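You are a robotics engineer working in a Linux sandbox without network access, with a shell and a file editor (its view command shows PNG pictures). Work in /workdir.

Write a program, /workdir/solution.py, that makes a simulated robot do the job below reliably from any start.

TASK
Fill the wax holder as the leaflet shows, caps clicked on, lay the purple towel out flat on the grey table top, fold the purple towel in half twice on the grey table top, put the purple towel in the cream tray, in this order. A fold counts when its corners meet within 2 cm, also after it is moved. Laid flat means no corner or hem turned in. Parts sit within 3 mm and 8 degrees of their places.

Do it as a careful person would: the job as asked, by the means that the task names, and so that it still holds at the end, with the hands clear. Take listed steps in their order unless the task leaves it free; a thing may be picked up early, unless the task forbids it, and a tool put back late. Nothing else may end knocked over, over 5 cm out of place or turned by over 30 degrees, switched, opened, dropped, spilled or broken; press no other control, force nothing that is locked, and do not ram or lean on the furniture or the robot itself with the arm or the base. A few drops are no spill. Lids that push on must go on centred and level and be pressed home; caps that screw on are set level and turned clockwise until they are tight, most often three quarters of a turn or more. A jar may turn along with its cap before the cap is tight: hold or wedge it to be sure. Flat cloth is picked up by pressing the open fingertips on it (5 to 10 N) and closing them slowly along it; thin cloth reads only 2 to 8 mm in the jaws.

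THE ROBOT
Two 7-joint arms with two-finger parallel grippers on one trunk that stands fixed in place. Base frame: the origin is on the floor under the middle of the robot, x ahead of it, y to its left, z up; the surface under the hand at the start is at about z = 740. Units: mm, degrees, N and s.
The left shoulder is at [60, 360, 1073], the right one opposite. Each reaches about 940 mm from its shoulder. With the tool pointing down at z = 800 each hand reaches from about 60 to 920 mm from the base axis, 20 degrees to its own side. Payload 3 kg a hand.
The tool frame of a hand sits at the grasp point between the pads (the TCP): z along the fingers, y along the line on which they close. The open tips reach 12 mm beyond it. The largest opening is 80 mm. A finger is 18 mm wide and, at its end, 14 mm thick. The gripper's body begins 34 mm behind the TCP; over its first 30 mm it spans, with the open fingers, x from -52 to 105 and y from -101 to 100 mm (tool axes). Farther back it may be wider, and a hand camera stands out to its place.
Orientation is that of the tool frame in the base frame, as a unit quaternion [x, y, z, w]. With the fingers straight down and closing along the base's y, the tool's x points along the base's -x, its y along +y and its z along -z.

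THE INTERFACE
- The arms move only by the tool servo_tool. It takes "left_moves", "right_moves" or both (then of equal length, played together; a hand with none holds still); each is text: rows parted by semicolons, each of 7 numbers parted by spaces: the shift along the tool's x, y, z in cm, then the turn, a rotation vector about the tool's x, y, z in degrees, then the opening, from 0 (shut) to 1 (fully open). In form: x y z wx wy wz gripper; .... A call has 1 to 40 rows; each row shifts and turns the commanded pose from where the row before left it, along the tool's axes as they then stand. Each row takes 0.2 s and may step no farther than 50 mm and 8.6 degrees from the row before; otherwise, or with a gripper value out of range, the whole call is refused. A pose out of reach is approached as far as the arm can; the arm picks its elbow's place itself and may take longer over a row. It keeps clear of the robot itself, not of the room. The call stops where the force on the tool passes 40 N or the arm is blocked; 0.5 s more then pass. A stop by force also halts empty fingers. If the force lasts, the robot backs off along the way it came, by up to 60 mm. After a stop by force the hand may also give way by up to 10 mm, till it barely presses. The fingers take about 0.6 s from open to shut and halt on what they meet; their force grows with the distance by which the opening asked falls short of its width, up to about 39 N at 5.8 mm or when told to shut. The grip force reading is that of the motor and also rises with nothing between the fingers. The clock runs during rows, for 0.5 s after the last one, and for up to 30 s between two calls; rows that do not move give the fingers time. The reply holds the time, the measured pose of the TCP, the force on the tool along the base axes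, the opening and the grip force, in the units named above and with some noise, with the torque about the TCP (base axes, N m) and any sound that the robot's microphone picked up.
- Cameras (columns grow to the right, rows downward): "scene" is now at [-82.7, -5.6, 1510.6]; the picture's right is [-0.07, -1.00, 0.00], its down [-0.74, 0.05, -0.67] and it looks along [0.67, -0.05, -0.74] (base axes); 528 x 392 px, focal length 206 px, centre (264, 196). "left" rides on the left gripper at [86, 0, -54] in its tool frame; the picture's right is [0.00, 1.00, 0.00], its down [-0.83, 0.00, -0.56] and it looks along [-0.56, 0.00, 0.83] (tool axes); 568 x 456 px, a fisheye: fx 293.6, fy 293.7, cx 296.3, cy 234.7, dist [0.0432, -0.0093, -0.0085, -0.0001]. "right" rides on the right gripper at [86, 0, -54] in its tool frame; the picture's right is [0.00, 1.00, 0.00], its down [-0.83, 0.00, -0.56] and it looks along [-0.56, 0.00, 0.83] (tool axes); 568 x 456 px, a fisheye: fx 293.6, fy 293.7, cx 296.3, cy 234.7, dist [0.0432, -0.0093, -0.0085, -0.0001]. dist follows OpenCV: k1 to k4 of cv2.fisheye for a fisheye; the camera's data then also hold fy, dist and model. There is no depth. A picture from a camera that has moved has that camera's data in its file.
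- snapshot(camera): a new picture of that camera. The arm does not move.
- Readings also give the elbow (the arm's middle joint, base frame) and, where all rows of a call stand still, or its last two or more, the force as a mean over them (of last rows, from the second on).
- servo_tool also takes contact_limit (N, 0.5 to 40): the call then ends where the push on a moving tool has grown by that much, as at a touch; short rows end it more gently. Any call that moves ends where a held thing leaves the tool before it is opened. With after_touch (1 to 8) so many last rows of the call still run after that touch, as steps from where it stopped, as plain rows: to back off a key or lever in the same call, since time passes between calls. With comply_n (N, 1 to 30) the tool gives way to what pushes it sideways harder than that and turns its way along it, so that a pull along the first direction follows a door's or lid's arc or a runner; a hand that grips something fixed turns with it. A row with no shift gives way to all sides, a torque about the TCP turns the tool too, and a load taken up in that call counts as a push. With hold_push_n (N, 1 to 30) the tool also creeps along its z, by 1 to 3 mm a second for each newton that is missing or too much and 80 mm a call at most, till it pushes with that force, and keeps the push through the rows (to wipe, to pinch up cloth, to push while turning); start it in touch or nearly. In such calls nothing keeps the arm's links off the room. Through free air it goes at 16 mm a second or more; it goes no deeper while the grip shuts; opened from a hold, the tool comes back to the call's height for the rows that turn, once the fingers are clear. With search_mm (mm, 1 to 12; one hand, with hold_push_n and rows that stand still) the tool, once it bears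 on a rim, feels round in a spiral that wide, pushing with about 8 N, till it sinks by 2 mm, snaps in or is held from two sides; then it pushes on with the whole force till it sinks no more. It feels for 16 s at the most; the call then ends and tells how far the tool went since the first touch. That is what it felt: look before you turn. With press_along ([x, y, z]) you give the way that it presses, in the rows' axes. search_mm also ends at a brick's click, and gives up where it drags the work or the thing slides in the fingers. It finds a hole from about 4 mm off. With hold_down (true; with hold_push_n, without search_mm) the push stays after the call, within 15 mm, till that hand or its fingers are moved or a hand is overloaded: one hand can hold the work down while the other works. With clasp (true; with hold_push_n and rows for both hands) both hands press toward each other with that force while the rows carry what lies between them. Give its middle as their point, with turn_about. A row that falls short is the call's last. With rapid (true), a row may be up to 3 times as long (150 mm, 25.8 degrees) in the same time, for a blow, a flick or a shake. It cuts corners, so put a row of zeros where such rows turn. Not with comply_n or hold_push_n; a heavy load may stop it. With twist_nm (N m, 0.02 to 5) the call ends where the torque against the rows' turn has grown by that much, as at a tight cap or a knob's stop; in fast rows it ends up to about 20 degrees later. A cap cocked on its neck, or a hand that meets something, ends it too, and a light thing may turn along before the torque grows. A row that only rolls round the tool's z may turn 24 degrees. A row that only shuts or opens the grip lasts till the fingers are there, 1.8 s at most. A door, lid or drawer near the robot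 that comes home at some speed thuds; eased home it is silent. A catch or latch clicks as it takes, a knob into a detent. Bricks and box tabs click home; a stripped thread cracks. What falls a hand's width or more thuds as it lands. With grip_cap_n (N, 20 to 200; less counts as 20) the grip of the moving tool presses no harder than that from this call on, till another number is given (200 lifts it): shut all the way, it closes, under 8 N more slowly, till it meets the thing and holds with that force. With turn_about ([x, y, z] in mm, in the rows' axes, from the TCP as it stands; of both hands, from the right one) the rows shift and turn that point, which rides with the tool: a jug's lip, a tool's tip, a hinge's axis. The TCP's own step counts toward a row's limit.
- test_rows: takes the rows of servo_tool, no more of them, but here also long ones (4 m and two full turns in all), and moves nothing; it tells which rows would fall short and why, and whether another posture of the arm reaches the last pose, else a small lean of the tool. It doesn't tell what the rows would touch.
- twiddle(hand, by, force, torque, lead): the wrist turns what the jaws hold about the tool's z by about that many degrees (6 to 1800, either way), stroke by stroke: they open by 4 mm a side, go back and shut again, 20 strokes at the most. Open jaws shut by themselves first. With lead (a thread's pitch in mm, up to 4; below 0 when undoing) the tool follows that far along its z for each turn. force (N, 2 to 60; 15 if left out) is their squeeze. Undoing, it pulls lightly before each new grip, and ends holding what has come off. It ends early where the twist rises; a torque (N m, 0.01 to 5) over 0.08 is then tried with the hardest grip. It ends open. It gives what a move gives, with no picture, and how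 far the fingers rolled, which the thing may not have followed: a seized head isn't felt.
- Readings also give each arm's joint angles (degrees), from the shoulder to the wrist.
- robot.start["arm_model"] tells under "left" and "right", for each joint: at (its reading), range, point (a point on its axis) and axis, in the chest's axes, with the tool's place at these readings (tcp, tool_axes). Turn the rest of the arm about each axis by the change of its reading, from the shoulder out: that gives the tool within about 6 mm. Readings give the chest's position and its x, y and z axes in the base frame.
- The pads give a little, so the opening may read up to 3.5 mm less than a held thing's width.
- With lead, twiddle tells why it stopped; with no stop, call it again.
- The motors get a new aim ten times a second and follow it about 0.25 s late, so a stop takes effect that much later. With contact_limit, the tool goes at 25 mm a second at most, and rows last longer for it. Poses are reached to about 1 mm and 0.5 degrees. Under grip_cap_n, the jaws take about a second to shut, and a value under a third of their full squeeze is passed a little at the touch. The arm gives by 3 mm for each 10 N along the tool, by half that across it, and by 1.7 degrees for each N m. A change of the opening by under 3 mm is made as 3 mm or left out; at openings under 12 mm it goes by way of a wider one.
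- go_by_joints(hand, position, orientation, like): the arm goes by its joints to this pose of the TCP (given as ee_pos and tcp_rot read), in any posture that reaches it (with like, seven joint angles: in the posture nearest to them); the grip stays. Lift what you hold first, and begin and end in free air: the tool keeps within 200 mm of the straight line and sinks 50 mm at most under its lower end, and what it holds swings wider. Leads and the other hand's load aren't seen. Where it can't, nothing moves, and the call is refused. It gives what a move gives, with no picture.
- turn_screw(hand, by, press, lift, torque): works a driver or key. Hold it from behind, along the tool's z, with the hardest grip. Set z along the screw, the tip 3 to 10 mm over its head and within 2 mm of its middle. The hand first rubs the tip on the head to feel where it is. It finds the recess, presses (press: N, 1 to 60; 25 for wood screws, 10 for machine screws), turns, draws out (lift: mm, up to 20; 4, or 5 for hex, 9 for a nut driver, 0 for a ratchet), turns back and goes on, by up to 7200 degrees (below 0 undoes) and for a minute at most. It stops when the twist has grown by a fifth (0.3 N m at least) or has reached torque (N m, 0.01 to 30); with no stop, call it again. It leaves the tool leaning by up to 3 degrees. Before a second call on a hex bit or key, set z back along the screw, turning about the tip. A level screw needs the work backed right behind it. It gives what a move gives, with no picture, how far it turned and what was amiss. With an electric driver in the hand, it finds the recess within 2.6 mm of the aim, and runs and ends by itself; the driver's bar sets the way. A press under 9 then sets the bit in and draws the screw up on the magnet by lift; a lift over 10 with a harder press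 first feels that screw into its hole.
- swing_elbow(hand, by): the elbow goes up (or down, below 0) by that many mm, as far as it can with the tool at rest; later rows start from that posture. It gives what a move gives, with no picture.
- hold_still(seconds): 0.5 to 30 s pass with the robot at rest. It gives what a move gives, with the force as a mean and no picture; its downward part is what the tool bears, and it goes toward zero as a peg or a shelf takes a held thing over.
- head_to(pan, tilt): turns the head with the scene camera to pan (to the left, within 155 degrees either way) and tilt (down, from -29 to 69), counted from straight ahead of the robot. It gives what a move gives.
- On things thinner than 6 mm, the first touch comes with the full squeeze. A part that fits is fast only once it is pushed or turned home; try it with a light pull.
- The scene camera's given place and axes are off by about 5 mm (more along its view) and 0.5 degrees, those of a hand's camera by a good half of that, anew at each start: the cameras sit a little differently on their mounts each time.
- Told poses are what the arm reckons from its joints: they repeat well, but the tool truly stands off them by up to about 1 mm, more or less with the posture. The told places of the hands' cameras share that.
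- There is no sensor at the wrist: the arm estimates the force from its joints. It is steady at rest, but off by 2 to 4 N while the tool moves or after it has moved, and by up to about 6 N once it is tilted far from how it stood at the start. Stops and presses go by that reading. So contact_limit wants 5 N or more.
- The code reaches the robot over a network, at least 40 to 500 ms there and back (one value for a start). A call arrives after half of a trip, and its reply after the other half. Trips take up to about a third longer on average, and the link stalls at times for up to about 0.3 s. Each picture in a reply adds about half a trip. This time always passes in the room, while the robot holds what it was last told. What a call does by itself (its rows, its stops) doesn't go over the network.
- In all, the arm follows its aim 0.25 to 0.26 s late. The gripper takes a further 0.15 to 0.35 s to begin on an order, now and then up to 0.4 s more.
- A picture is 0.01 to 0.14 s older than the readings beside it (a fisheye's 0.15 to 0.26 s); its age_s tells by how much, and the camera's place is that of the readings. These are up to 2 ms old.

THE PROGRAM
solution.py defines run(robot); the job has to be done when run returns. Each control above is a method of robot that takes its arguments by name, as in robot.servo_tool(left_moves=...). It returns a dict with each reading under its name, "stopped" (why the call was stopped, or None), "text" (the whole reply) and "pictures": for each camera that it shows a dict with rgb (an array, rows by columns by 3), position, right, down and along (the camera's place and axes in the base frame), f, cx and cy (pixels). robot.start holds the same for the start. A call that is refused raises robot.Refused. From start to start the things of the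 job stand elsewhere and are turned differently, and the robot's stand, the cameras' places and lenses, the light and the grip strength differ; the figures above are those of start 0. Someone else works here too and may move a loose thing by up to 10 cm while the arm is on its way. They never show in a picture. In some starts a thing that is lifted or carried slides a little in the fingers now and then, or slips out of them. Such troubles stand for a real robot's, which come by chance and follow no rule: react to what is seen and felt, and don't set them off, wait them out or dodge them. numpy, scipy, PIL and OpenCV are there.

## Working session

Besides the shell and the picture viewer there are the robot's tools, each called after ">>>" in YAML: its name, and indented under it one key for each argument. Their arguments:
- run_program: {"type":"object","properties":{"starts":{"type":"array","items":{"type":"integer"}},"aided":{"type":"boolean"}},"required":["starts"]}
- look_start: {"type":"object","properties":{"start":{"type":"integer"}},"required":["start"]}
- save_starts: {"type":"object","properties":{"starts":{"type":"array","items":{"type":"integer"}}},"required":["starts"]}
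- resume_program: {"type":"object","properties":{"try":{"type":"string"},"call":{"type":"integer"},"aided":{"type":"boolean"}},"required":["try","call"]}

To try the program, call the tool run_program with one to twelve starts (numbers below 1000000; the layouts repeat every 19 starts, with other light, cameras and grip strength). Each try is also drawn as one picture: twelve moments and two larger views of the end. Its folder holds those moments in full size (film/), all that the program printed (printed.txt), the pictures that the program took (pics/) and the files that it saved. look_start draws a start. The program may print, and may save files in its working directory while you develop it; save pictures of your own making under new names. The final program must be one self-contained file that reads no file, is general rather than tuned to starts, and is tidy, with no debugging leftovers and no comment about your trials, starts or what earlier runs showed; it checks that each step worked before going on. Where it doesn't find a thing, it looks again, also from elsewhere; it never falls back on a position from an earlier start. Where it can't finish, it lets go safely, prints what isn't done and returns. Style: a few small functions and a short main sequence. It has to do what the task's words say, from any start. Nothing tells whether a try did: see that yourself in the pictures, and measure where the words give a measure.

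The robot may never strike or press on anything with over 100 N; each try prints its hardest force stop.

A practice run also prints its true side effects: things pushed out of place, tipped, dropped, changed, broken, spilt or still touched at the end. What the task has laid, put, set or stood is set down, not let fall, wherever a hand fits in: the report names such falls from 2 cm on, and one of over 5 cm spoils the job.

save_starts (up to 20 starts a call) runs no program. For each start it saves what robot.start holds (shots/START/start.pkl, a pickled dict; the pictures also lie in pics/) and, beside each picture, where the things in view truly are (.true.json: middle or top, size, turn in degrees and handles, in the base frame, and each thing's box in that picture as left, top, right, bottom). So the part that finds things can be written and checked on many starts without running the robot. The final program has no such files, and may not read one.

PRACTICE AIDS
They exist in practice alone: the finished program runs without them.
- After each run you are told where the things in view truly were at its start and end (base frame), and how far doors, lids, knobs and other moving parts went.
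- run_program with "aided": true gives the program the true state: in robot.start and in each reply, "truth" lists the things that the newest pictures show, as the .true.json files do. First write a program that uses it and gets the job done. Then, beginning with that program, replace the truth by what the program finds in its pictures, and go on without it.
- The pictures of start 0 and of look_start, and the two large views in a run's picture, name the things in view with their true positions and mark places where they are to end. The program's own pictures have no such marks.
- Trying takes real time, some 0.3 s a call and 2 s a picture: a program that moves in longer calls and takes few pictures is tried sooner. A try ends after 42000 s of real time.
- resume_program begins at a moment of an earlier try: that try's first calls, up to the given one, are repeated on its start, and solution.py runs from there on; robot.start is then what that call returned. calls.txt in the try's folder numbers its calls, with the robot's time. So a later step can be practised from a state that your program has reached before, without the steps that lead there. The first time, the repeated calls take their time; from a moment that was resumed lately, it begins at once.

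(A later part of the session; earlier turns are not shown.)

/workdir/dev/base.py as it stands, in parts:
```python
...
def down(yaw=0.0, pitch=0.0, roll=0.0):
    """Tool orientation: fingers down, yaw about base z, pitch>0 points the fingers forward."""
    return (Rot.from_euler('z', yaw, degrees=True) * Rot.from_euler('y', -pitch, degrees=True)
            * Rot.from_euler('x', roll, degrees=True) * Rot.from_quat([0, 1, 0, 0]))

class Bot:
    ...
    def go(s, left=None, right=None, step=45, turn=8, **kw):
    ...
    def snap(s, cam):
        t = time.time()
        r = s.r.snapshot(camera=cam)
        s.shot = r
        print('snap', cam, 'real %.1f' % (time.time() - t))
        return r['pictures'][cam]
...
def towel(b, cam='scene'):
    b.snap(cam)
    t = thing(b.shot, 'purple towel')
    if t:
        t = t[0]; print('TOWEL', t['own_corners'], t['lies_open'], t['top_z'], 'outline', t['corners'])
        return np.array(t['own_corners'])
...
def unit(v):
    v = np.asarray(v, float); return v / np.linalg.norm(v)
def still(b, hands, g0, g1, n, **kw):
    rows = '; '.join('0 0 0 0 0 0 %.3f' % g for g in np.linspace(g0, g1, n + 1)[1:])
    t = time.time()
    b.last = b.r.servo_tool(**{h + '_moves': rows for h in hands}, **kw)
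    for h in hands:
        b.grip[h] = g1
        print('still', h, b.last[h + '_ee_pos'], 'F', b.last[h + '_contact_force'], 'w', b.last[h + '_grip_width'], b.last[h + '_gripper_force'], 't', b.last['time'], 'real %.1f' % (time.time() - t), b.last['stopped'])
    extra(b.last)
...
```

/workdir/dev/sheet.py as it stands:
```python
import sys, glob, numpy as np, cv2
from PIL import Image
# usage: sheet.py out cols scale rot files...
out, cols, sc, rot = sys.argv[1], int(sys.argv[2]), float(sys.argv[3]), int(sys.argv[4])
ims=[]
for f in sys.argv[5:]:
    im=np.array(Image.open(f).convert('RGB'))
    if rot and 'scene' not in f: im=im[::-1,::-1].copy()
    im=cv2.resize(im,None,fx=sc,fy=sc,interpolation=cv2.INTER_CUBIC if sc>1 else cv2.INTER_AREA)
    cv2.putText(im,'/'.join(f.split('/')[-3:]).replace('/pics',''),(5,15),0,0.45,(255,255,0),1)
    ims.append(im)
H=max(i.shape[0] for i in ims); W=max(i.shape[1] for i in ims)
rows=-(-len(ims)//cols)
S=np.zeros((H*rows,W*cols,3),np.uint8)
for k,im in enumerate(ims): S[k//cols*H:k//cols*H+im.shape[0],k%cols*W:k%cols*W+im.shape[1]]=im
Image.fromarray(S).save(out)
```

>>> resume_program:
  try: "runs/003_start0"
  call: 20
  aided: true

```text
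start 0: the program ran to its end; ended at 51 s after 15 calls; force stops 0; side effects: none; picture: runs/005_start0/film.png
truly, at the start (base frame, mm): wooden holder middle [481.0, 319.0, 757.0], turned -90.0 degrees; yellow wax cartridge middle [759.0, 122.0, 800.0], turned 152.0 degrees; pink wax cartridge middle [592.0, 348.0, 800.0], turned -95.0 degrees; green oil bottle middle [751.0, 357.0, 788.0], turned -103.0 degrees; blue talc shaker middle [667.0, 192.0, 780.0], turned 85.0 degrees; cartridge cap middle [614.0, 282.0, 753.0], turned -4.0 degrees; cartridge cap middle [600.0, 142.0, 753.0], turned -19.0 degrees; talc cap middle [625.0, 460.0, 748.0], turned -159.0 degrees; purple towel middle [575.0, -109.0, 766.0], its own corners [[517.0, -181.0, 743.0], [609.0, -105.0, 742.0], [653.0, 21.0, 756.0], [438.0, -98.0, 744.0]], 27% lying open; grey table top top [760.0, -50.0, 740.0], turned -90.0 degrees; cream tray inside top [565.0, -385.0, 744.0], turned -90.0 degrees; cream tray middle [565.0, -385.0, 754.0], turned -90.0 degrees; waxing leaflet middle [933.0, 91.0, 873.0], turned -82.0 degrees
truly, at the end (base frame, mm): wooden holder middle [481.0, 319.0, 757.0], turned -90.0 degrees; yellow wax cartridge middle [759.0, 122.0, 800.0], turned 152.0 degrees; pink wax cartridge middle [592.0, 348.0, 800.0], turned -95.0 degrees; green oil bottle middle [751.0, 357.0, 788.0], turned -103.0 degrees; blue talc shaker middle [667.0, 192.0, 780.0], turned 85.0 degrees; cartridge cap middle [614.0, 282.0, 753.0], turned -4.0 degrees; cartridge cap middle [600.0, 142.0, 753.0], turned -19.0 degrees; talc cap middle [625.0, 460.0, 748.0], turned -159.0 degrees; purple towel middle [600.0, -56.0, 743.0], its own corners [[812.0, -199.0, 743.0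], [798.0, 97.0, 743.0], [392.0, 84.0, 743.0], [400.0, -208.0, 745.0]], 100% lying open; grey table top top [760.0, -50.0, 740.0], turned -90.0 degrees; cream tray inside top [565.0, -385.0, 744.0], turned -90.0 degrees; waxing leaflet middle [933.0, 91.0, 873.0], turned -82.0 degrees; cream tray middle [565.0, -385.0, 754.0], turned -90.0 degrees
 -3.8, 0.0] w 3.7 38.6 t 34.9 real 8.4 None []
go right n 17 aim [ 810. -198. 1170.] at [809.1, -197.3, 1172.3] F [-1.2, 2.5, 1.0] w 4.0 12.3 t 34.9 real 8.4 None []
snap scene real 0.6
TOWEL [[822.0, -212.0, 775.0], [856.0, 78.0, 784.0], [815.0, 58.0, 1159.0], [786.0, -197.0, 1157.0]] 0.13 1173.0 outline [[866.0, 76.0, 816.0], [791.0, 52.0, 1162.0], [786.0, -197.0, 1157.0], [822.0, -212.0, 775.0]]
go left n 19 aim [640.  58. 960.] at [641.2, 58.9, 959.5] F [-0.4, -5.3, 1.9] w 4.0 39.0 t 39.4 real 9.0 None []
go right n 19 aim [ 640. -198.  960.] at [640.7, -197.7, 959.1] F [-0.2, 4.1, -0.3] w 4.0 12.2 t 39.4 real 9.0 None []
snap scene real 0.5
TOWEL [[817.0, -209.0, 743.0], [835.0, 80.0, 743.0], [645.0, 59.0, 946.0], [615.0, -197.0, 948.0]] 0.5 960.0 outline [[835.0, 80.0, 743.0], [651.0, 94.0, 760.0], [615.0, -197.0, 948.0], [817.0, -209.0, 743.0]]
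go left n 20 aim [430.  58. 765.] at [431.4, 56.8, 764.4] F [1.1, -4.3, 1.2] w 3.7 39.1 t 44.0 real 7.8 None []
go right n 20 aim [ 430. -198.  765.] at [430.9, -199.0, 764.0] F [0.3, 4.0, 0.1] w 3.7 11.6 t 44.0 real 7.8 None []
snap scene real 0.5
TOWEL [[812.0, -199.0, 743.0], [798.0, 97.0, 743.0], [433.0, 57.0, 751.0], [404.0, -198.0, 757.0]] 0.97 763.0 outline [[812.0, -199.0, 743.0], [798.0, 97.0, 743.0], [405.0, 46.0, 750.0], [404.0, -198.0, 757.0]]
snap left real 0.7
snap right real 0.7
still left [431.3, 56.4, 765.0] F [0.5, -0.5, 0.6] w 31.6 0.2 t 46.8 real 5.0 None
still right [431.3, -198.7, 763.8] F [-0.6, -1.0, -0.5] w 31.6 0.0 t 46.8 real 5.0 None
snap left real 0.8
TOWEL [[812.0, -199.0, 743.0], [798.0, 97.0, 743.0], [431.0, 69.0, 751.0], [400.0, -208.0, 745.0]] 0.99 767.0 outline [[812.0, -199.0, 743.0], [798.0, 97.0, 743.0], [403.0, 50.0, 746.0], [400.0, -208.0, 745.0]]
snap right real 0.8
go left n 6 aim [430.  58. 850.] at [429.2, 60.3, 849.1] F [-0.5, -0.2, -1.2] w 31.6 0.1 t 48.8 real 1.9 None []
go right n 6 aim [ 430. -198.  850.] at [429.3, -199.3, 850.6] F [-0.5, -0.9, -0.4] w 31.6 0.0 t 48.8 real 1.9 None []
go left n 7 aim [ 520.  150. 1050.] at [520.0, 151.4, 1049.4] F [-0.5, 0.1, -0.4] w 80.0 0.1 t 50.9 real 1.0 None []
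go right n 7 aim [ 600.  -70. 1050.] at [600.1, -71.1, 1049.1] F [-0.9, 0.1, -0.6] w 80.0 0.1 t 50.9 real 1.0 None []
snap right real 0.7
TOWEL [[812.0, -199.0, 743.0], [798.0, 97.0, 743.0], [392.0, 84.0, 743.0], [400.0, -208.0, 745.0]] 1.0 747.0 outline [[812.0, -199.0, 743.0], [798.0, 97.0, 743.0], [392.0, 84.0, 743.0], [400.0, -208.0, 745.0]]
snap left real 0.6
```

```bash
cd /workdir; python3 dev/sheet.py dev/a.png 3 1.0 1 $(ls runs/005_start0/pics/*.png | tail -n 9); cat runs/005_start0/calls.txt | tail -18
```

```text
18 26.8 s servo_tool
19 26.9 s snapshot
20 30.9 s servo_tool
21 34.9 s servo_tool
22 35.0 s snapshot
23 39.4 s servo_tool
24 39.4 s snapshot
25 44.0 s servo_tool
26 44.1 s snapshot
27 44.2 s snapshot
28 44.4 s snapshot
29 46.8 s servo_tool
30 46.9 s snapshot
31 47.0 s snapshot
32 48.8 s servo_tool
33 50.9 s servo_tool
34 51.0 s snapshot
35 51.1 s snapshot
```

View /workdir/dev/a.png

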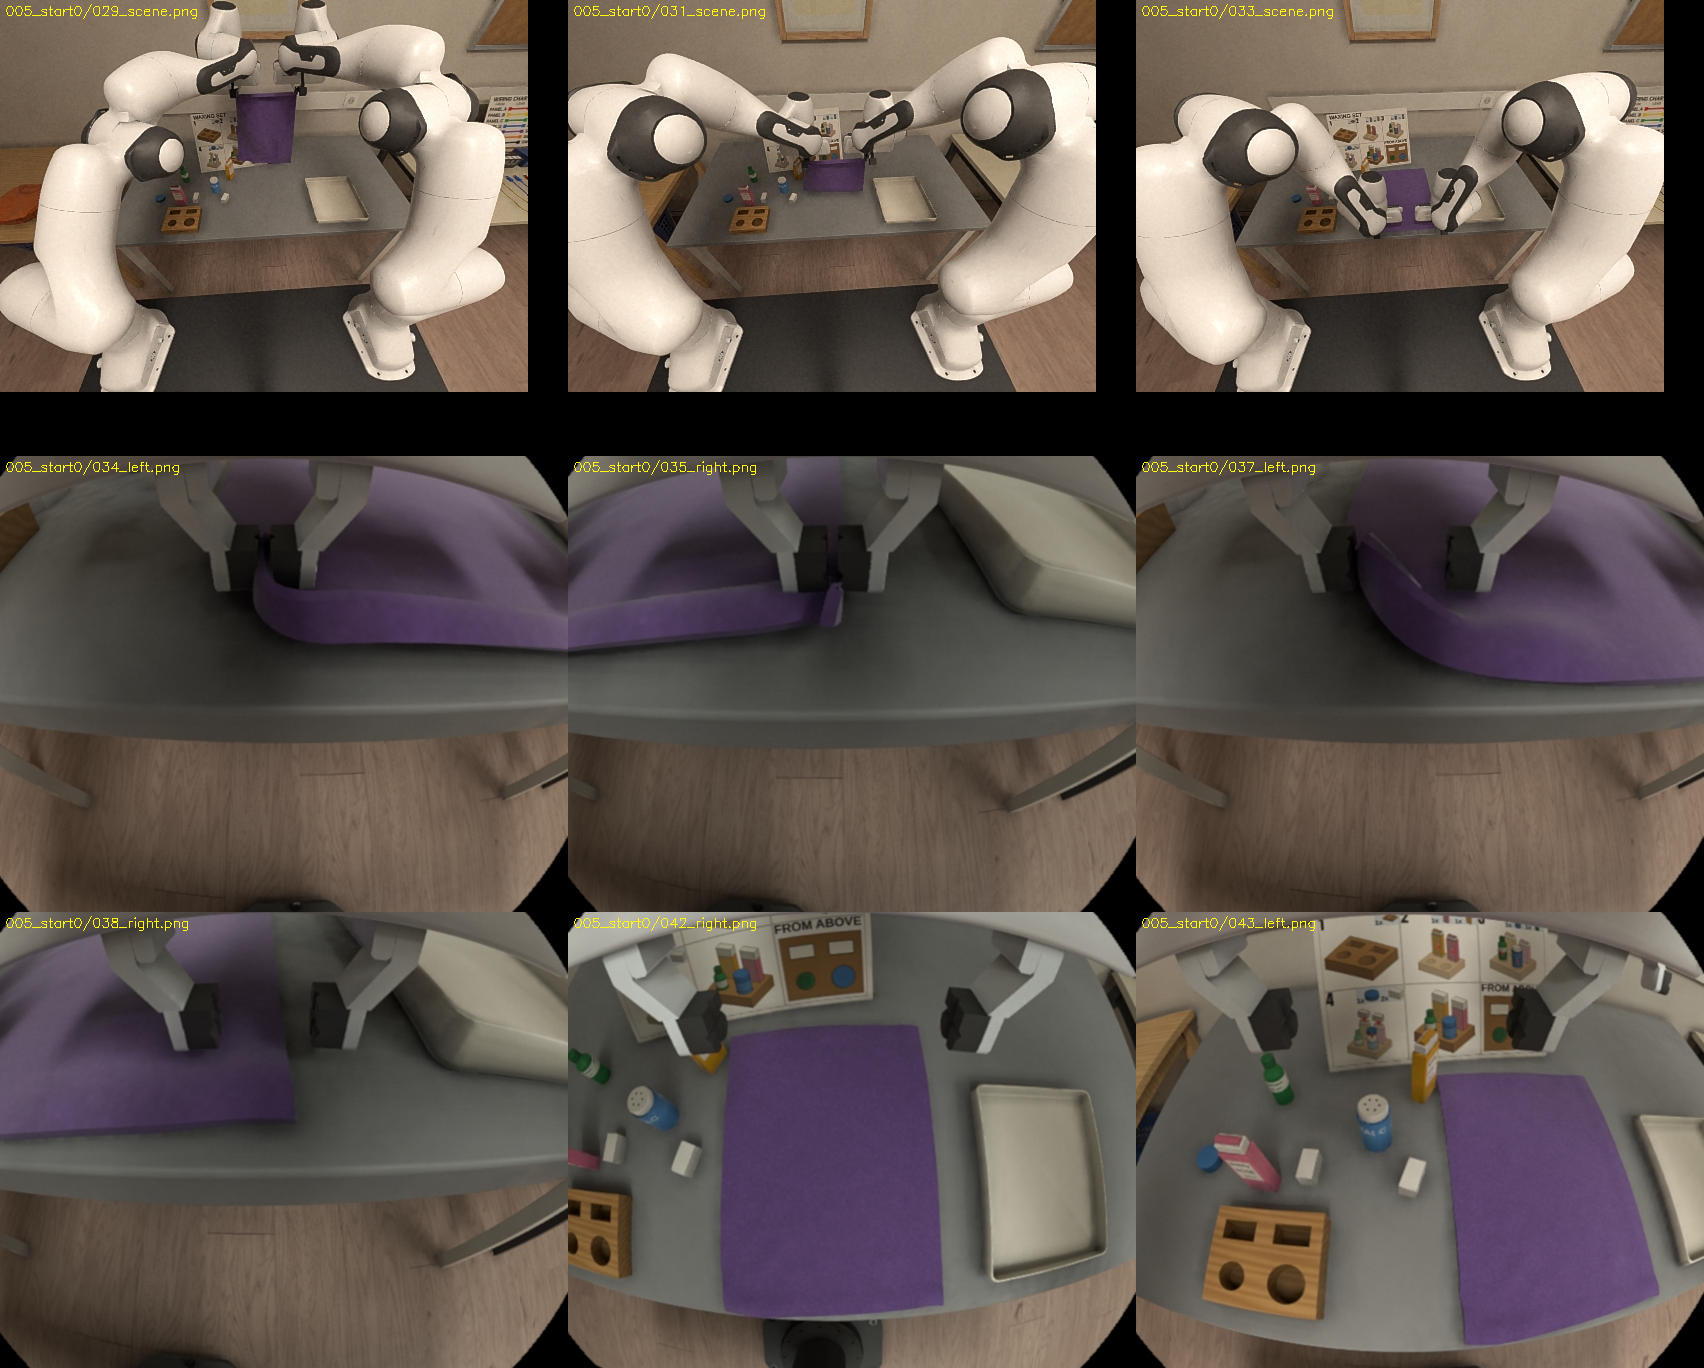

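```bash
cd /workdir; cat > dev/e4.py <<'E'
def run(robot):
    b = Bot(robot)
    c = towel(b)
    FR, FL, NL, NR = c
    ax, ay = 14, 10
    pl = NL + [ax, -ay, 0]; pr = NR + [ax, ay, 0]
    P = 15
    b.go(left=[([pl[0], pl[1], 850], down(0, P), .55), ([pl[0], pl[1], 760], down(0, P))], right=[([pr[0], pr[1], 850], down(0, P), .55), ([pr[0], pr[1], 760], down(0, P))])
    still(b, ['left', 'right'], .55, .55, 3, hold_push_n=7)
    b.snap('left')
    still(b, ['left', 'right'], 0.55, 0, 8, hold_push_n=7)
    towel(b, 'left'); b.snap('right')
    def both(pts, **kw):
        b.go(left=[([x, yl, z], down(0, p)) for x, yl, yr, z, p in pts], right=[([x, yr, z], down(0, p)) for x, yl, yr, z, p in pts], **kw)
    yl, yr = pl[1] - 4, pr[1] + 4
    both([(pl[0], yl, yr, 790, P), (pl[0] - 80, yl, yr, 800, P)], step=15)
    c = towel(b, 'left'); FR, FL, NL, NR = c
    b.snap('right')
    x0 = pl[0] - 80; x1 = (FR[0] + FL[0]) / 2 - ax
    pts = []
    for a in np.linspace(0, 1, 9)[1:]:
        pts.append((x0 + (x1 - x0) * a, yl + a * (FL[1] - ay - 4 - yl), yr + a * (FR[1] + ay + 4 - yr), 800 - 30 * a + 80 * np.sin(np.pi * a), P - a * (P + 10)))
    both(pts[:5], step=18); towel(b, 'left'); b.snap('scene')
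    both(pts[5:], step=18); towel(b, 'left'); b.snap('right')
    still(b, ['left', 'right'], 0, 0.4, 4)
    towel(b, 'left'); b.snap('right')
    both([(*pts[-1][:3], 850, -10)], step=15)
    b.go(left=[([520, 150, 1000], down(0, 0), 1)], right=[([620, -70, 950], down(0, -20), 1)])
    towel(b, 'right'); b.snap('left')
E
cat dev/base.py dev/e4.py > solution.py
```

```text
(no output)
```

>>> resume_program:
  try: "runs/005_start0"
  call: 35
  aided: true

```text
start 0: the program ran to its end; ended at 83 s after 23 calls; force stops 0; side effects: none; picture: runs/006_start0/film.png
truly, at the start (base frame, mm): wooden holder middle [481.0, 319.0, 757.0], turned -90.0 degrees; yellow wax cartridge middle [759.0, 122.0, 800.0], turned 152.0 degrees; pink wax cartridge middle [592.0, 348.0, 800.0], turned -95.0 degrees; green oil bottle middle [751.0, 357.0, 788.0], turned -103.0 degrees; blue talc shaker middle [667.0, 192.0, 780.0], turned 85.0 degrees; cartridge cap middle [614.0, 282.0, 753.0], turned -4.0 degrees; cartridge cap middle [600.0, 142.0, 753.0], turned -19.0 degrees; talc cap middle [625.0, 460.0, 748.0], turned -159.0 degrees; purple towel middle [575.0, -109.0, 766.0], its own corners [[517.0, -181.0, 743.0], [609.0, -105.0, 742.0], [653.0, 21.0, 756.0], [438.0, -98.0, 744.0]], 27% lying open; grey table top top [760.0, -50.0, 740.0], turned -90.0 degrees; cream tray inside top [565.0, -385.0, 744.0], turned -90.0 degrees; cream tray middle [565.0, -385.0, 754.0], turned -90.0 degrees; waxing leaflet middle [933.0, 91.0, 873.0], turned -82.0 degrees
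truly, at the end (base frame, mm): wooden holder middle [481.0, 319.0, 757.0], turned -90.0 degrees; yellow wax cartridge middle [759.0, 122.0, 800.0], turned 152.0 degrees; pink wax cartridge middle [592.0, 348.0, 800.0], turned -95.0 degrees; green oil bottle middle [751.0, 357.0, 788.0], turned -103.0 degrees; blue talc shaker middle [667.0, 192.0, 780.0], turned 85.0 degrees; cartridge cap middle [614.0, 282.0, 753.0], turned -4.0 degrees; cartridge cap middle [600.0, 142.0, 753.0], turned -19.0 degrees; talc cap middle [625.0, 460.0, 748.0], turned -159.0 degrees; purple towel middle [622.0, -61.0, 746.0], its own corners [[714.0, -209.0, 743.0], [718.0, 83.0, 743.0], [744.0, 66.0, 744.0], [708.0, -206.0, 761.0]], 50% lying open; grey table top top [760.0, -50.0, 740.0], turned -90.0 degrees; cream tray inside top [565.0, -385.0, 744.0], turned -90.0 degrees; waxing leaflet middle [933.0, 91.0, 873.0], turned -82.0 degrees; cream tray middle [565.0, -385.0, 754.0], turned -90.0 degrees
 8.4 t 66.1 real 6.4 None []
go right n 9 aim [ 326. -194.  800.] at [325.5, -193.3, 798.6] F [0.6, 7.3, -0.3] w 3.1 38.8 t 66.1 real 6.4 None []
snap left real 0.8
TOWEL [[713.0, -209.0, 743.0], [713.0, 85.0, 743.0], [317.0, 70.0, 795.0], [316.0, -194.0, 775.0]] 0.96 795.0 outline [[713.0, -209.0, 743.0], [713.0, 85.0, 743.0], [317.0, 70.0, 795.0], [312.0, -191.0, 779.0]]
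snap right real 0.8
go left n 16 aim [559.1  70.6 855.2] at [558.5, 69.6, 853.3] F [-1.5, -8.7, 0.7] w 4.0 8.4 t 70.1 real 10.6 None []
go right n 16 aim [ 559.1 -194.6  855.2] at [558.7, -193.7, 855.7] F [0.3, 7.2, -0.3] w 3.1 38.5 t 70.1 real 10.6 None []
snap left real 0.9
TOWEL [[713.0, -209.0, 743.0], [713.0, 85.0, 743.0], [549.0, 69.0, 853.0], [544.0, -194.0, 835.0]] 0.59 853.0 outline [[713.0, -209.0, 743.0], [713.0, 85.0, 743.0], [476.0, 88.0, 755.0], [471.0, -210.0, 746.0]]
snap scene real 0.6
go left n 11 aim [699.  71. 770.] at [698.6, 70.6, 770.4] F [-2.2, -8.9, 1.2] w 4.0 9.1 t 73.3 real 9.1 None []
go right n 11 aim [ 699. -195.  770.] at [698.7, -193.4, 770.6] F [-0.7, 8.1, 1.2] w 3.1 39.0 t 73.3 real 9.1 None []
snap left real 1.4
TOWEL [[715.0, -209.0, 743.0], [717.0, 86.0, 743.0], [689.0, 70.0, 771.0], [680.0, -194.0, 753.0]] 0.48 771.0 outline [[717.0, 86.0, 743.0], [529.0, 92.0, 743.0], [508.0, -204.0, 750.0], [715.0, -209.0, 743.0]]
snap right real 1.0
still left [697.9, 67.0, 770.6] F [-0.1, -0.3, -0.5] w 32.5 0.0 t 78.4 real 14.5 None
still right [698.6, -190.0, 771.4] F [-0.1, 0.2, -1.1] w 32.2 0.0 t 78.4 real 14.5 None
snap left real 1.1
TOWEL [[714.0, -207.0, 743.0], [718.0, 82.0, 743.0], [672.0, 55.0, 778.0], [684.0, -198.0, 769.0]] 0.48 778.0 outline [[718.0, 82.0, 743.0], [529.0, 92.0, 743.0], [508.0, -204.0, 750.0], [714.0, -207.0, 743.0]]
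snap right real 0.9
go left n 6 aim [699.  71. 850.] at [701.6, 77.6, 849.0] F [-0.6, -0.1, -0.6] w 32.5 0.1 t 80.4 real 4.1 None []
go right n 6 aim [ 699. -195.  850.] at [700.1, -202.0, 848.0] F [-0.5, -1.0, -0.6] w 32.2 0.1 t 80.4 real 4.1 None []
go left n 6 aim [ 520.  150. 1000.] at [520.6, 148.6, 999.9] F [-0.1, -0.2, 0.7] w 80.0 0.0 t 83.0 real 1.2 None []
go right n 6 aim [620. -70. 950.] at [620.9, -71.7, 949.3] F [-0.9, -0.7, -0.4] w 80.0 0.1 t 83.0 real 1.2 None []
snap right real 0.6
TOWEL [[714.0, -209.0, 743.0], [718.0, 83.0, 743.0], [744.0, 66.0, 744.0], [708.0, -206.0, 761.0]] 0.5 761.0 outline [[744.0, 66.0, 744.0], [529.0, 92.0, 743.0], [508.0, -204.0, 750.0], [714.0, -209.0, 743.0]]
snap left real 0.5
```

```bash
cd /workdir; d=$(ls -d runs/* | tail -1); cat $d/printed.txt | grep -v ^snap; python3 dev/sheet.py dev/a.png 4 0.85 1 $(ls $d/pics/*.png | tail -n 12)
```

```text
TOWEL [[812.0, -199.0, 743.0], [798.0, 97.0, 743.0], [392.0, 84.0, 743.0], [400.0, -208.0, 745.0]] 1.0 747.0 outline [[812.0, -199.0, 743.0], [798.0, 97.0, 743.0], [392.0, 84.0, 743.0], [400.0, -208.0, 745.0]]
go left n 9 aim [406.  74. 760.] at [405.6, 72.5, 760.7] F [-0.8, 0.4, 0.9] w 43.7 0.1 t 54.5 real 2.7 None []
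go right n 9 aim [ 414. -198.  760.] at [414.6, -197.9, 760.4] F [-0.2, 0.4, 0.5] w 44.0 0.0 t 54.5 real 2.7 None []
still left [406.0, 72.6, 757.9] F [-0.7, 0.3, 3.0] w 43.7 0.0 t 55.7 real 2.3 None
still right [415.8, -197.4, 756.9] F [-1.7, -1.7, 4.8] w 44.0 0.1 t 55.7 real 2.3 None
still left [406.7, 69.6, 757.4] F [-0.3, -4.6, 7.2] w 4.0 8.0 t 63.4 real 15.0 None
still right [416.5, -196.6, 759.2] F [0.5, 2.7, 7.9] w 8.1 18.6 t 63.4 real 15.0 None
TOWEL [[811.0, -199.0, 743.0], [797.0, 97.0, 743.0], [397.0, 69.0, 755.0], [402.0, -197.0, 742.0]] 0.99 755.0 outline [[811.0, -199.0, 743.0], [797.0, 97.0, 743.0], [390.0, 62.0, 741.0], [402.0, -197.0, 742.0]]
go left n 9 aim [326.  70. 800.] at [327.1, 69.9, 798.2] F [-0.3, -9.1, 1.2] w 4.0 8.4 t 66.1 real 6.4 None []
go right n 9 aim [ 326. -194.  800.] at [325.5, -193.3, 798.6] F [0.6, 7.3, -0.3] w 3.1 38.8 t 66.1 real 6.4 None []
TOWEL [[713.0, -209.0, 743.0], [713.0, 85.0, 743.0], [317.0, 70.0, 795.0], [316.0, -194.0, 775.0]] 0.96 795.0 outline [[713.0, -209.0, 743.0], [713.0, 85.0, 743.0], [317.0, 70.0, 795.0], [312.0, -191.0, 779.0]]
go left n 16 aim [559.1  70.6 855.2] at [558.5, 69.6, 853.3] F [-1.5, -8.7, 0.7] w 4.0 8.4 t 70.1 real 10.6 None []
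go right n 16 aim [ 559.1 -194.6  855.2] at [558.7, -193.7, 855.7] F [0.3, 7.2, -0.3] w 3.1 38.5 t 70.1 real 10.6 None []
TOWEL [[713.0, -209.0, 743.0], [713.0, 85.0, 743.0], [549.0, 69.0, 853.0], [544.0, -194.0, 835.0]] 0.59 853.0 outline [[713.0, -209.0, 743.0], [713.0, 85.0, 743.0], [476.0, 88.0, 755.0], [471.0, -210.0, 746.0]]
go left n 11 aim [699.  71. 770.] at [698.6, 70.6, 770.4] F [-2.2, -8.9, 1.2] w 4.0 9.1 t 73.3 real 9.1 None []
go right n 11 aim [ 699. -195.  770.] at [698.7, -193.4, 770.6] F [-0.7, 8.1, 1.2] w 3.1 39.0 t 73.3 real 9.1 None []
TOWEL [[715.0, -209.0, 743.0], [717.0, 86.0, 743.0], [689.0, 70.0, 771.0], [680.0, -194.0, 753.0]] 0.48 771.0 outline [[717.0, 86.0, 743.0], [529.0, 92.0, 743.0], [508.0, -204.0, 750.0], [715.0, -209.0, 743.0]]
still left [697.9, 67.0, 770.6] F [-0.1, -0.3, -0.5] w 32.5 0.0 t 78.4 real 14.5 None
still right [698.6, -190.0, 771.4] F [-0.1, 0.2, -1.1] w 32.2 0.0 t 78.4 real 14.5 None
TOWEL [[714.0, -207.0, 743.0], [718.0, 82.0, 743.0], [672.0, 55.0, 778.0], [684.0, -198.0, 769.0]] 0.48 778.0 outline [[718.0, 82.0, 743.0], [529.0, 92.0, 743.0], [508.0, -204.0, 750.0], [714.0, -207.0, 743.0]]
go left n 6 aim [699.  71. 850.] at [701.6, 77.6, 849.0] F [-0.6, -0.1, -0.6] w 32.5 0.1 t 80.4 real 4.1 None []
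go right n 6 aim [ 699. -195.  850.] at [700.1, -202.0, 848.0] F [-0.5, -1.0, -0.6] w 32.2 0.1 t 80.4 real 4.1 None []
go left n 6 aim [ 520.  150. 1000.] at [520.6, 148.6, 999.9] F [-0.1, -0.2, 0.7] w 80.0 0.0 t 83.0 real 1.2 None []
go right n 6 aim [620. -70. 950.] at [620.9, -71.7, 949.3] F [-0.9, -0.7, -0.4] w 80.0 0.1 t 83.0 real 1.2 None []
TOWEL [[714.0, -209.0, 743.0], [718.0, 83.0, 743.0], [744.0, 66.0, 744.0], [708.0, -206.0, 761.0]] 0.5 761.0 outline [[744.0, 66.0, 744.0], [529.0, 92.0, 743.0], [508.0, -204.0, 750.0], [714.0, -209.0, 743.0]]
```

View /workdir/dev/a.png

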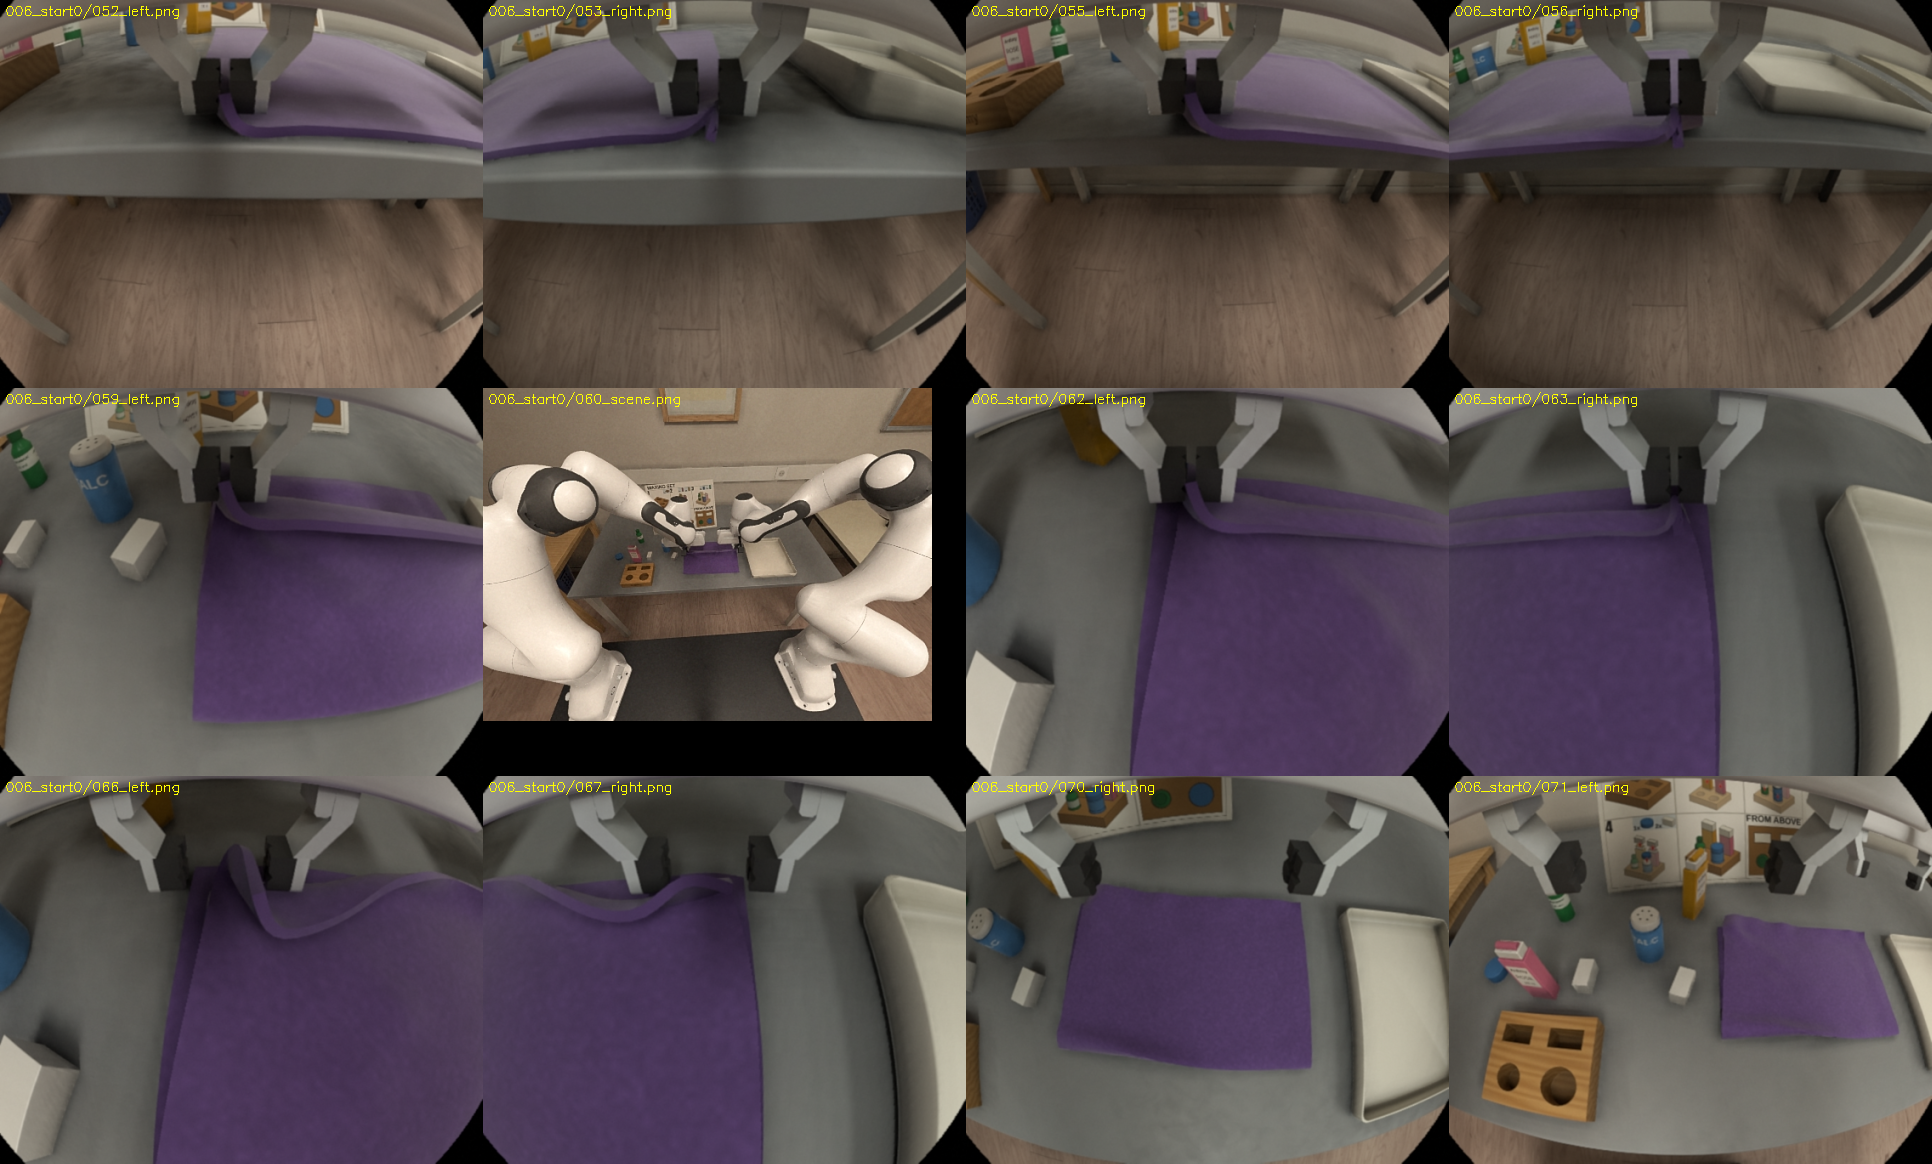

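```bash
cd /workdir; cat > dev/e5.py <<'E'
def run(robot):
    b = Bot(robot)
    c = towel(b)
    FR, FL, NL, NR = c
    ax, ay = 8, 38
    u = unit((NL - NR) * [1, 1, 0])
    pl = NL + [ax, 0, 0] - ay * u; pr = NR + [ax, 0, 0] + ay * u
    RL, RR = down(-90), down(90)
    # slide it clear of the table edge is not needed: outer finger hangs in the air
    b.go(left=[([pl[0], pl[1], 900], RL, .5), ([pl[0], pl[1], 760], RL)], right=[([pr[0], pr[1], 900], RR, .5), ([pr[0], pr[1], 760], RR)])
    still(b, ['left', 'right'], .5, .5, 3, hold_push_n=7)
    b.snap('left')
    still(b, ['left', 'right'], 0.5, 0, 8, hold_push_n=7)
    towel(b, 'left'); b.snap('right')
    def both(pts, **kw):
        b.go(left=[([x, yl, z], down(0, p) * down().inv() * RL) for x, yl, yr, z, p in pts], right=[([x, yr, z], down(0, p) * down().inv() * RR) for x, yl, yr, z, p in pts], **kw)
    yl, yr = pl[1], pr[1]
    both([(pl[0], yl, yr, 790, 0), (pl[0] - 120, yl, yr, 790, 0)], step=15)
    c = towel(b, 'left'); FR, FL, NL, NR = c
    b.snap('right')
    x0 = pl[0] - 120; x1 = (FR[0] + FL[0]) / 2 - 15
    pts = []
    for a in np.linspace(0, 1, 9)[1:]:
        pts.append((x0 + (x1 - x0) * a, yl + a * (FL[1] - ay - yl), yr + a * (FR[1] + ay - yr), 790 - 20 * a + 90 * np.sin(np.pi * a), -15 * a))
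    both(pts[:5], step=18); towel(b, 'left'); b.snap('scene')
    both(pts[5:], step=18); towel(b, 'left'); b.snap('right')
    still(b, ['left', 'right'], 0, 0.3, 1)
    towel(b, 'left'); b.snap('right')
    both([(pts[-1][0] + 30, *pts[-1][1:3], 830, -15)], step=15)
    b.go(left=[([520, 200, 1000], down(0, 0), 1)], right=[([620, -70, 950], down(0, -20), 1)])
    towel(b, 'right'); b.snap('left')
E
cat dev/base.py dev/e5.py > solution.py
```

```text
(no output)
```

>>> resume_program:
  try: "runs/005_start0"
  call: 35
  aided: true

```text
start 0: the program ran to its end; ended at 76 s after 23 calls; force stops 0; side effects: none; picture: runs/007_start0/film.png
truly, at the start (base frame, mm): wooden holder middle [481.0, 319.0, 757.0], turned -90.0 degrees; yellow wax cartridge middle [759.0, 122.0, 800.0], turned 152.0 degrees; pink wax cartridge middle [592.0, 348.0, 800.0], turned -95.0 degrees; green oil bottle middle [751.0, 357.0, 788.0], turned -103.0 degrees; blue talc shaker middle [667.0, 192.0, 780.0], turned 85.0 degrees; cartridge cap middle [614.0, 282.0, 753.0], turned -4.0 degrees; cartridge cap middle [600.0, 142.0, 753.0], turned -19.0 degrees; talc cap middle [625.0, 460.0, 748.0], turned -159.0 degrees; purple towel middle [575.0, -109.0, 766.0], its own corners [[517.0, -181.0, 743.0], [609.0, -105.0, 742.0], [653.0, 21.0, 756.0], [438.0, -98.0, 744.0]], 27% lying open; grey table top top [760.0, -50.0, 740.0], turned -90.0 degrees; cream tray inside top [565.0, -385.0, 744.0], turned -90.0 degrees; cream tray middle [565.0, -385.0, 754.0], turned -90.0 degrees; waxing leaflet middle [933.0, 91.0, 873.0], turned -82.0 degrees
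truly, at the end (base frame, mm): wooden holder middle [481.0, 319.0, 757.0], turned -90.0 degrees; yellow wax cartridge middle [759.0, 122.0, 800.0], turned 152.0 degrees; pink wax cartridge middle [592.0, 348.0, 800.0], turned -95.0 degrees; green oil bottle middle [751.0, 357.0, 788.0], turned -103.0 degrees; blue talc shaker middle [667.0, 192.0, 780.0], turned 85.0 degrees; cartridge cap middle [614.0, 282.0, 753.0], turned -4.0 degrees; cartridge cap middle [600.0, 142.0, 753.0], turned -19.0 degrees; talc cap middle [625.0, 460.0, 748.0], turned -159.0 degrees; purple towel middle [582.0, -114.0, 748.0], its own corners [[683.0, -264.0, 743.0], [720.0, 30.0, 743.0], [473.0, -108.0, 760.0], [679.0, -258.0, 758.0]], 54% lying open; grey table top top [760.0, -50.0, 740.0], turned -90.0 degrees; cream tray inside top [565.0, -385.0, 744.0], turned -90.0 degrees; waxing leaflet middle [933.0, 91.0, 873.0], turned -82.0 degrees; cream tray middle [565.0, -385.0, 754.0], turned -90.0 degrees
ne []
go right n 11 aim [ 281. -170.  790.] at [281.1, -170.1, 789.5] F [-0.6, -0.1, -0.6] w 7.1 29.0 t 61.4 real 5.6 None []
snap left real 0.9
TOWEL [[675.0, -263.0, 743.0], [720.0, 30.0, 743.0], [323.0, 71.0, 693.0], [270.0, -203.0, 779.0]] 0.98 781.0 outline [[720.0, 30.0, 743.0], [323.0, 71.0, 693.0], [270.0, -203.0, 779.0], [675.0, -263.0, 743.0]]
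snap right real 0.6
go left n 17 aim [532.   12.3 860.6] at [532.9, 11.4, 860.5] F [-0.1, -0.9, 1.4] w 0.0 29.8 t 65.7 real 7.3 None []
go right n 17 aim [ 532.  -204.4  860.6] at [532.0, -205.8, 861.7] F [-0.1, -0.7, 0.1] w 7.1 28.4 t 65.7 real 7.3 None []
snap left real 0.7
TOWEL [[675.0, -263.0, 743.0], [720.0, 30.0, 743.0], [368.0, -56.0, 743.0], [521.0, -240.0, 853.0]] 0.69 853.0 outline [[720.0, 30.0, 743.0], [464.0, 51.0, 758.0], [430.0, -228.0, 757.0], [675.0, -263.0, 743.0]]
snap scene real 0.4
go left n 12 aim [682.5  -8.  770. ] at [682.1, -8.0, 769.5] F [-0.8, -0.9, 0.1] w 0.0 30.3 t 68.9 real 6.7 None []
go right n 12 aim [ 682.5 -225.   770. ] at [681.3, -224.0, 769.2] F [-0.9, -0.8, 1.0] w 3.1 13.2 t 68.9 real 6.7 None []
snap left real 0.7
TOWEL [[683.0, -264.0, 743.0], [720.0, 30.0, 743.0], [474.0, -108.0, 761.0], [678.0, -260.0, 758.0]] 0.53 781.0 outline [[720.0, 30.0, 743.0], [504.0, 45.0, 761.0], [477.0, -236.0, 743.0], [683.0, -264.0, 743.0]]
snap right real 0.8
still left [681.7, -8.0, 769.2] F [-0.9, -0.7, 0.0] w 23.9 0.1 t 70.8 real 3.1 None
still right [681.4, -224.0, 769.3] F [-0.3, -1.9, -1.2] w 24.2 0.1 t 70.8 real 3.1 None
snap left real 0.5
TOWEL [[683.0, -264.0, 743.0], [720.0, 30.0, 743.0], [473.0, -108.0, 760.0], [679.0, -258.0, 758.0]] 0.54 780.0 outline [[720.0, 30.0, 743.0], [503.0, 45.0, 761.0], [477.0, -237.0, 743.0], [683.0, -264.0, 743.0]]
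snap right real 0.5
go left n 5 aim [712.5  -8.  830. ] at [712.8, -7.6, 829.5] F [-0.9, -1.8, -0.1] w 23.9 0.0 t 72.5 real 0.9 None []
go right n 5 aim [ 712.5 -225.   830. ] at [712.9, -225.1, 829.5] F [-0.4, -1.1, 0.1] w 24.2 0.0 t 72.5 real 0.9 None []
go left n 12 aim [ 520.  200. 1000.] at [519.0, 199.4, 1000.5] F [0.1, 0.0, -1.0] w 80.0 0.1 t 75.5 real 1.3 None []
go right n 12 aim [620. -70. 950.] at [618.8, -71.1, 949.9] F [-0.5, -1.0, 0.3] w 80.0 0.0 t 75.5 real 1.3 None []
snap right real 0.5
TOWEL [[683.0, -264.0, 743.0], [720.0, 30.0, 743.0], [473.0, -108.0, 760.0], [679.0, -258.0, 758.0]] 0.54 780.0 outline [[720.0, 30.0, 743.0], [503.0, 45.0, 761.0], [477.0, -237.0, 743.0], [683.0, -264.0, 743.0]]
snap left real 0.5
```

```bash
cd /workdir; d=$(ls -d runs/* | tail -1); cat $d/printed.txt | grep -v ^snap | head -9; python3 dev/sheet.py dev/a.png 4 0.85 1 $(ls $d/pics/*.png | tail -n 12)
```

```text
TOWEL [[812.0, -199.0, 743.0], [798.0, 97.0, 743.0], [392.0, 84.0, 743.0], [400.0, -208.0, 745.0]] 1.0 747.0 outline [[812.0, -199.0, 743.0], [798.0, 97.0, 743.0], [392.0, 84.0, 743.0], [400.0, -208.0, 745.0]]
go left n 16 aim [401.  46. 760.] at [400.2, 44.5, 761.0] F [-0.3, -0.7, 0.5] w 40.0 0.1 t 55.0 real 2.2 None []
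go right n 16 aim [ 407. -170.  760.] at [407.3, -169.8, 760.3] F [-0.6, -0.5, -0.1] w 40.0 0.1 t 55.0 real 2.2 None []
still left [400.5, 44.3, 756.4] F [-0.3, 0.1, 5.4] w 39.7 0.1 t 56.2 real 1.7 None
still right [407.3, -169.8, 755.8] F [-0.5, -1.1, 5.5] w 40.0 0.0 t 56.2 real 1.7 None
still left [401.6, 44.5, 756.7] F [-1.1, -0.5, 2.7] w 19.8 0.0 t 58.3 real 3.7 stopped in row 4 (right hand): the held thing left the tool; the commanded pose is now the measured one
still right [408.2, -169.5, 756.1] F [-0.9, -1.6, 2.4] w 18.9 2.4 t 58.3 real 3.7 stopped in row 4 (right hand): the held thing left the tool; the commanded pose is now the measured one
   >> ['stopped in row 4 (right hand): the held thing left the tool; the commanded pose is now the measured one']
TOWEL [[805.0, -198.0, 743.0], [790.0, 98.0, 743.0], [390.0, 78.0, 743.0], [398.0, -204.0, 750.0]] 0.98 760.0 outline [[805.0, -198.0, 743.0], [790.0, 98.0, 743.0], [390.0, 78.0, 743.0], [398.0, -204.0, 750.0]]
```

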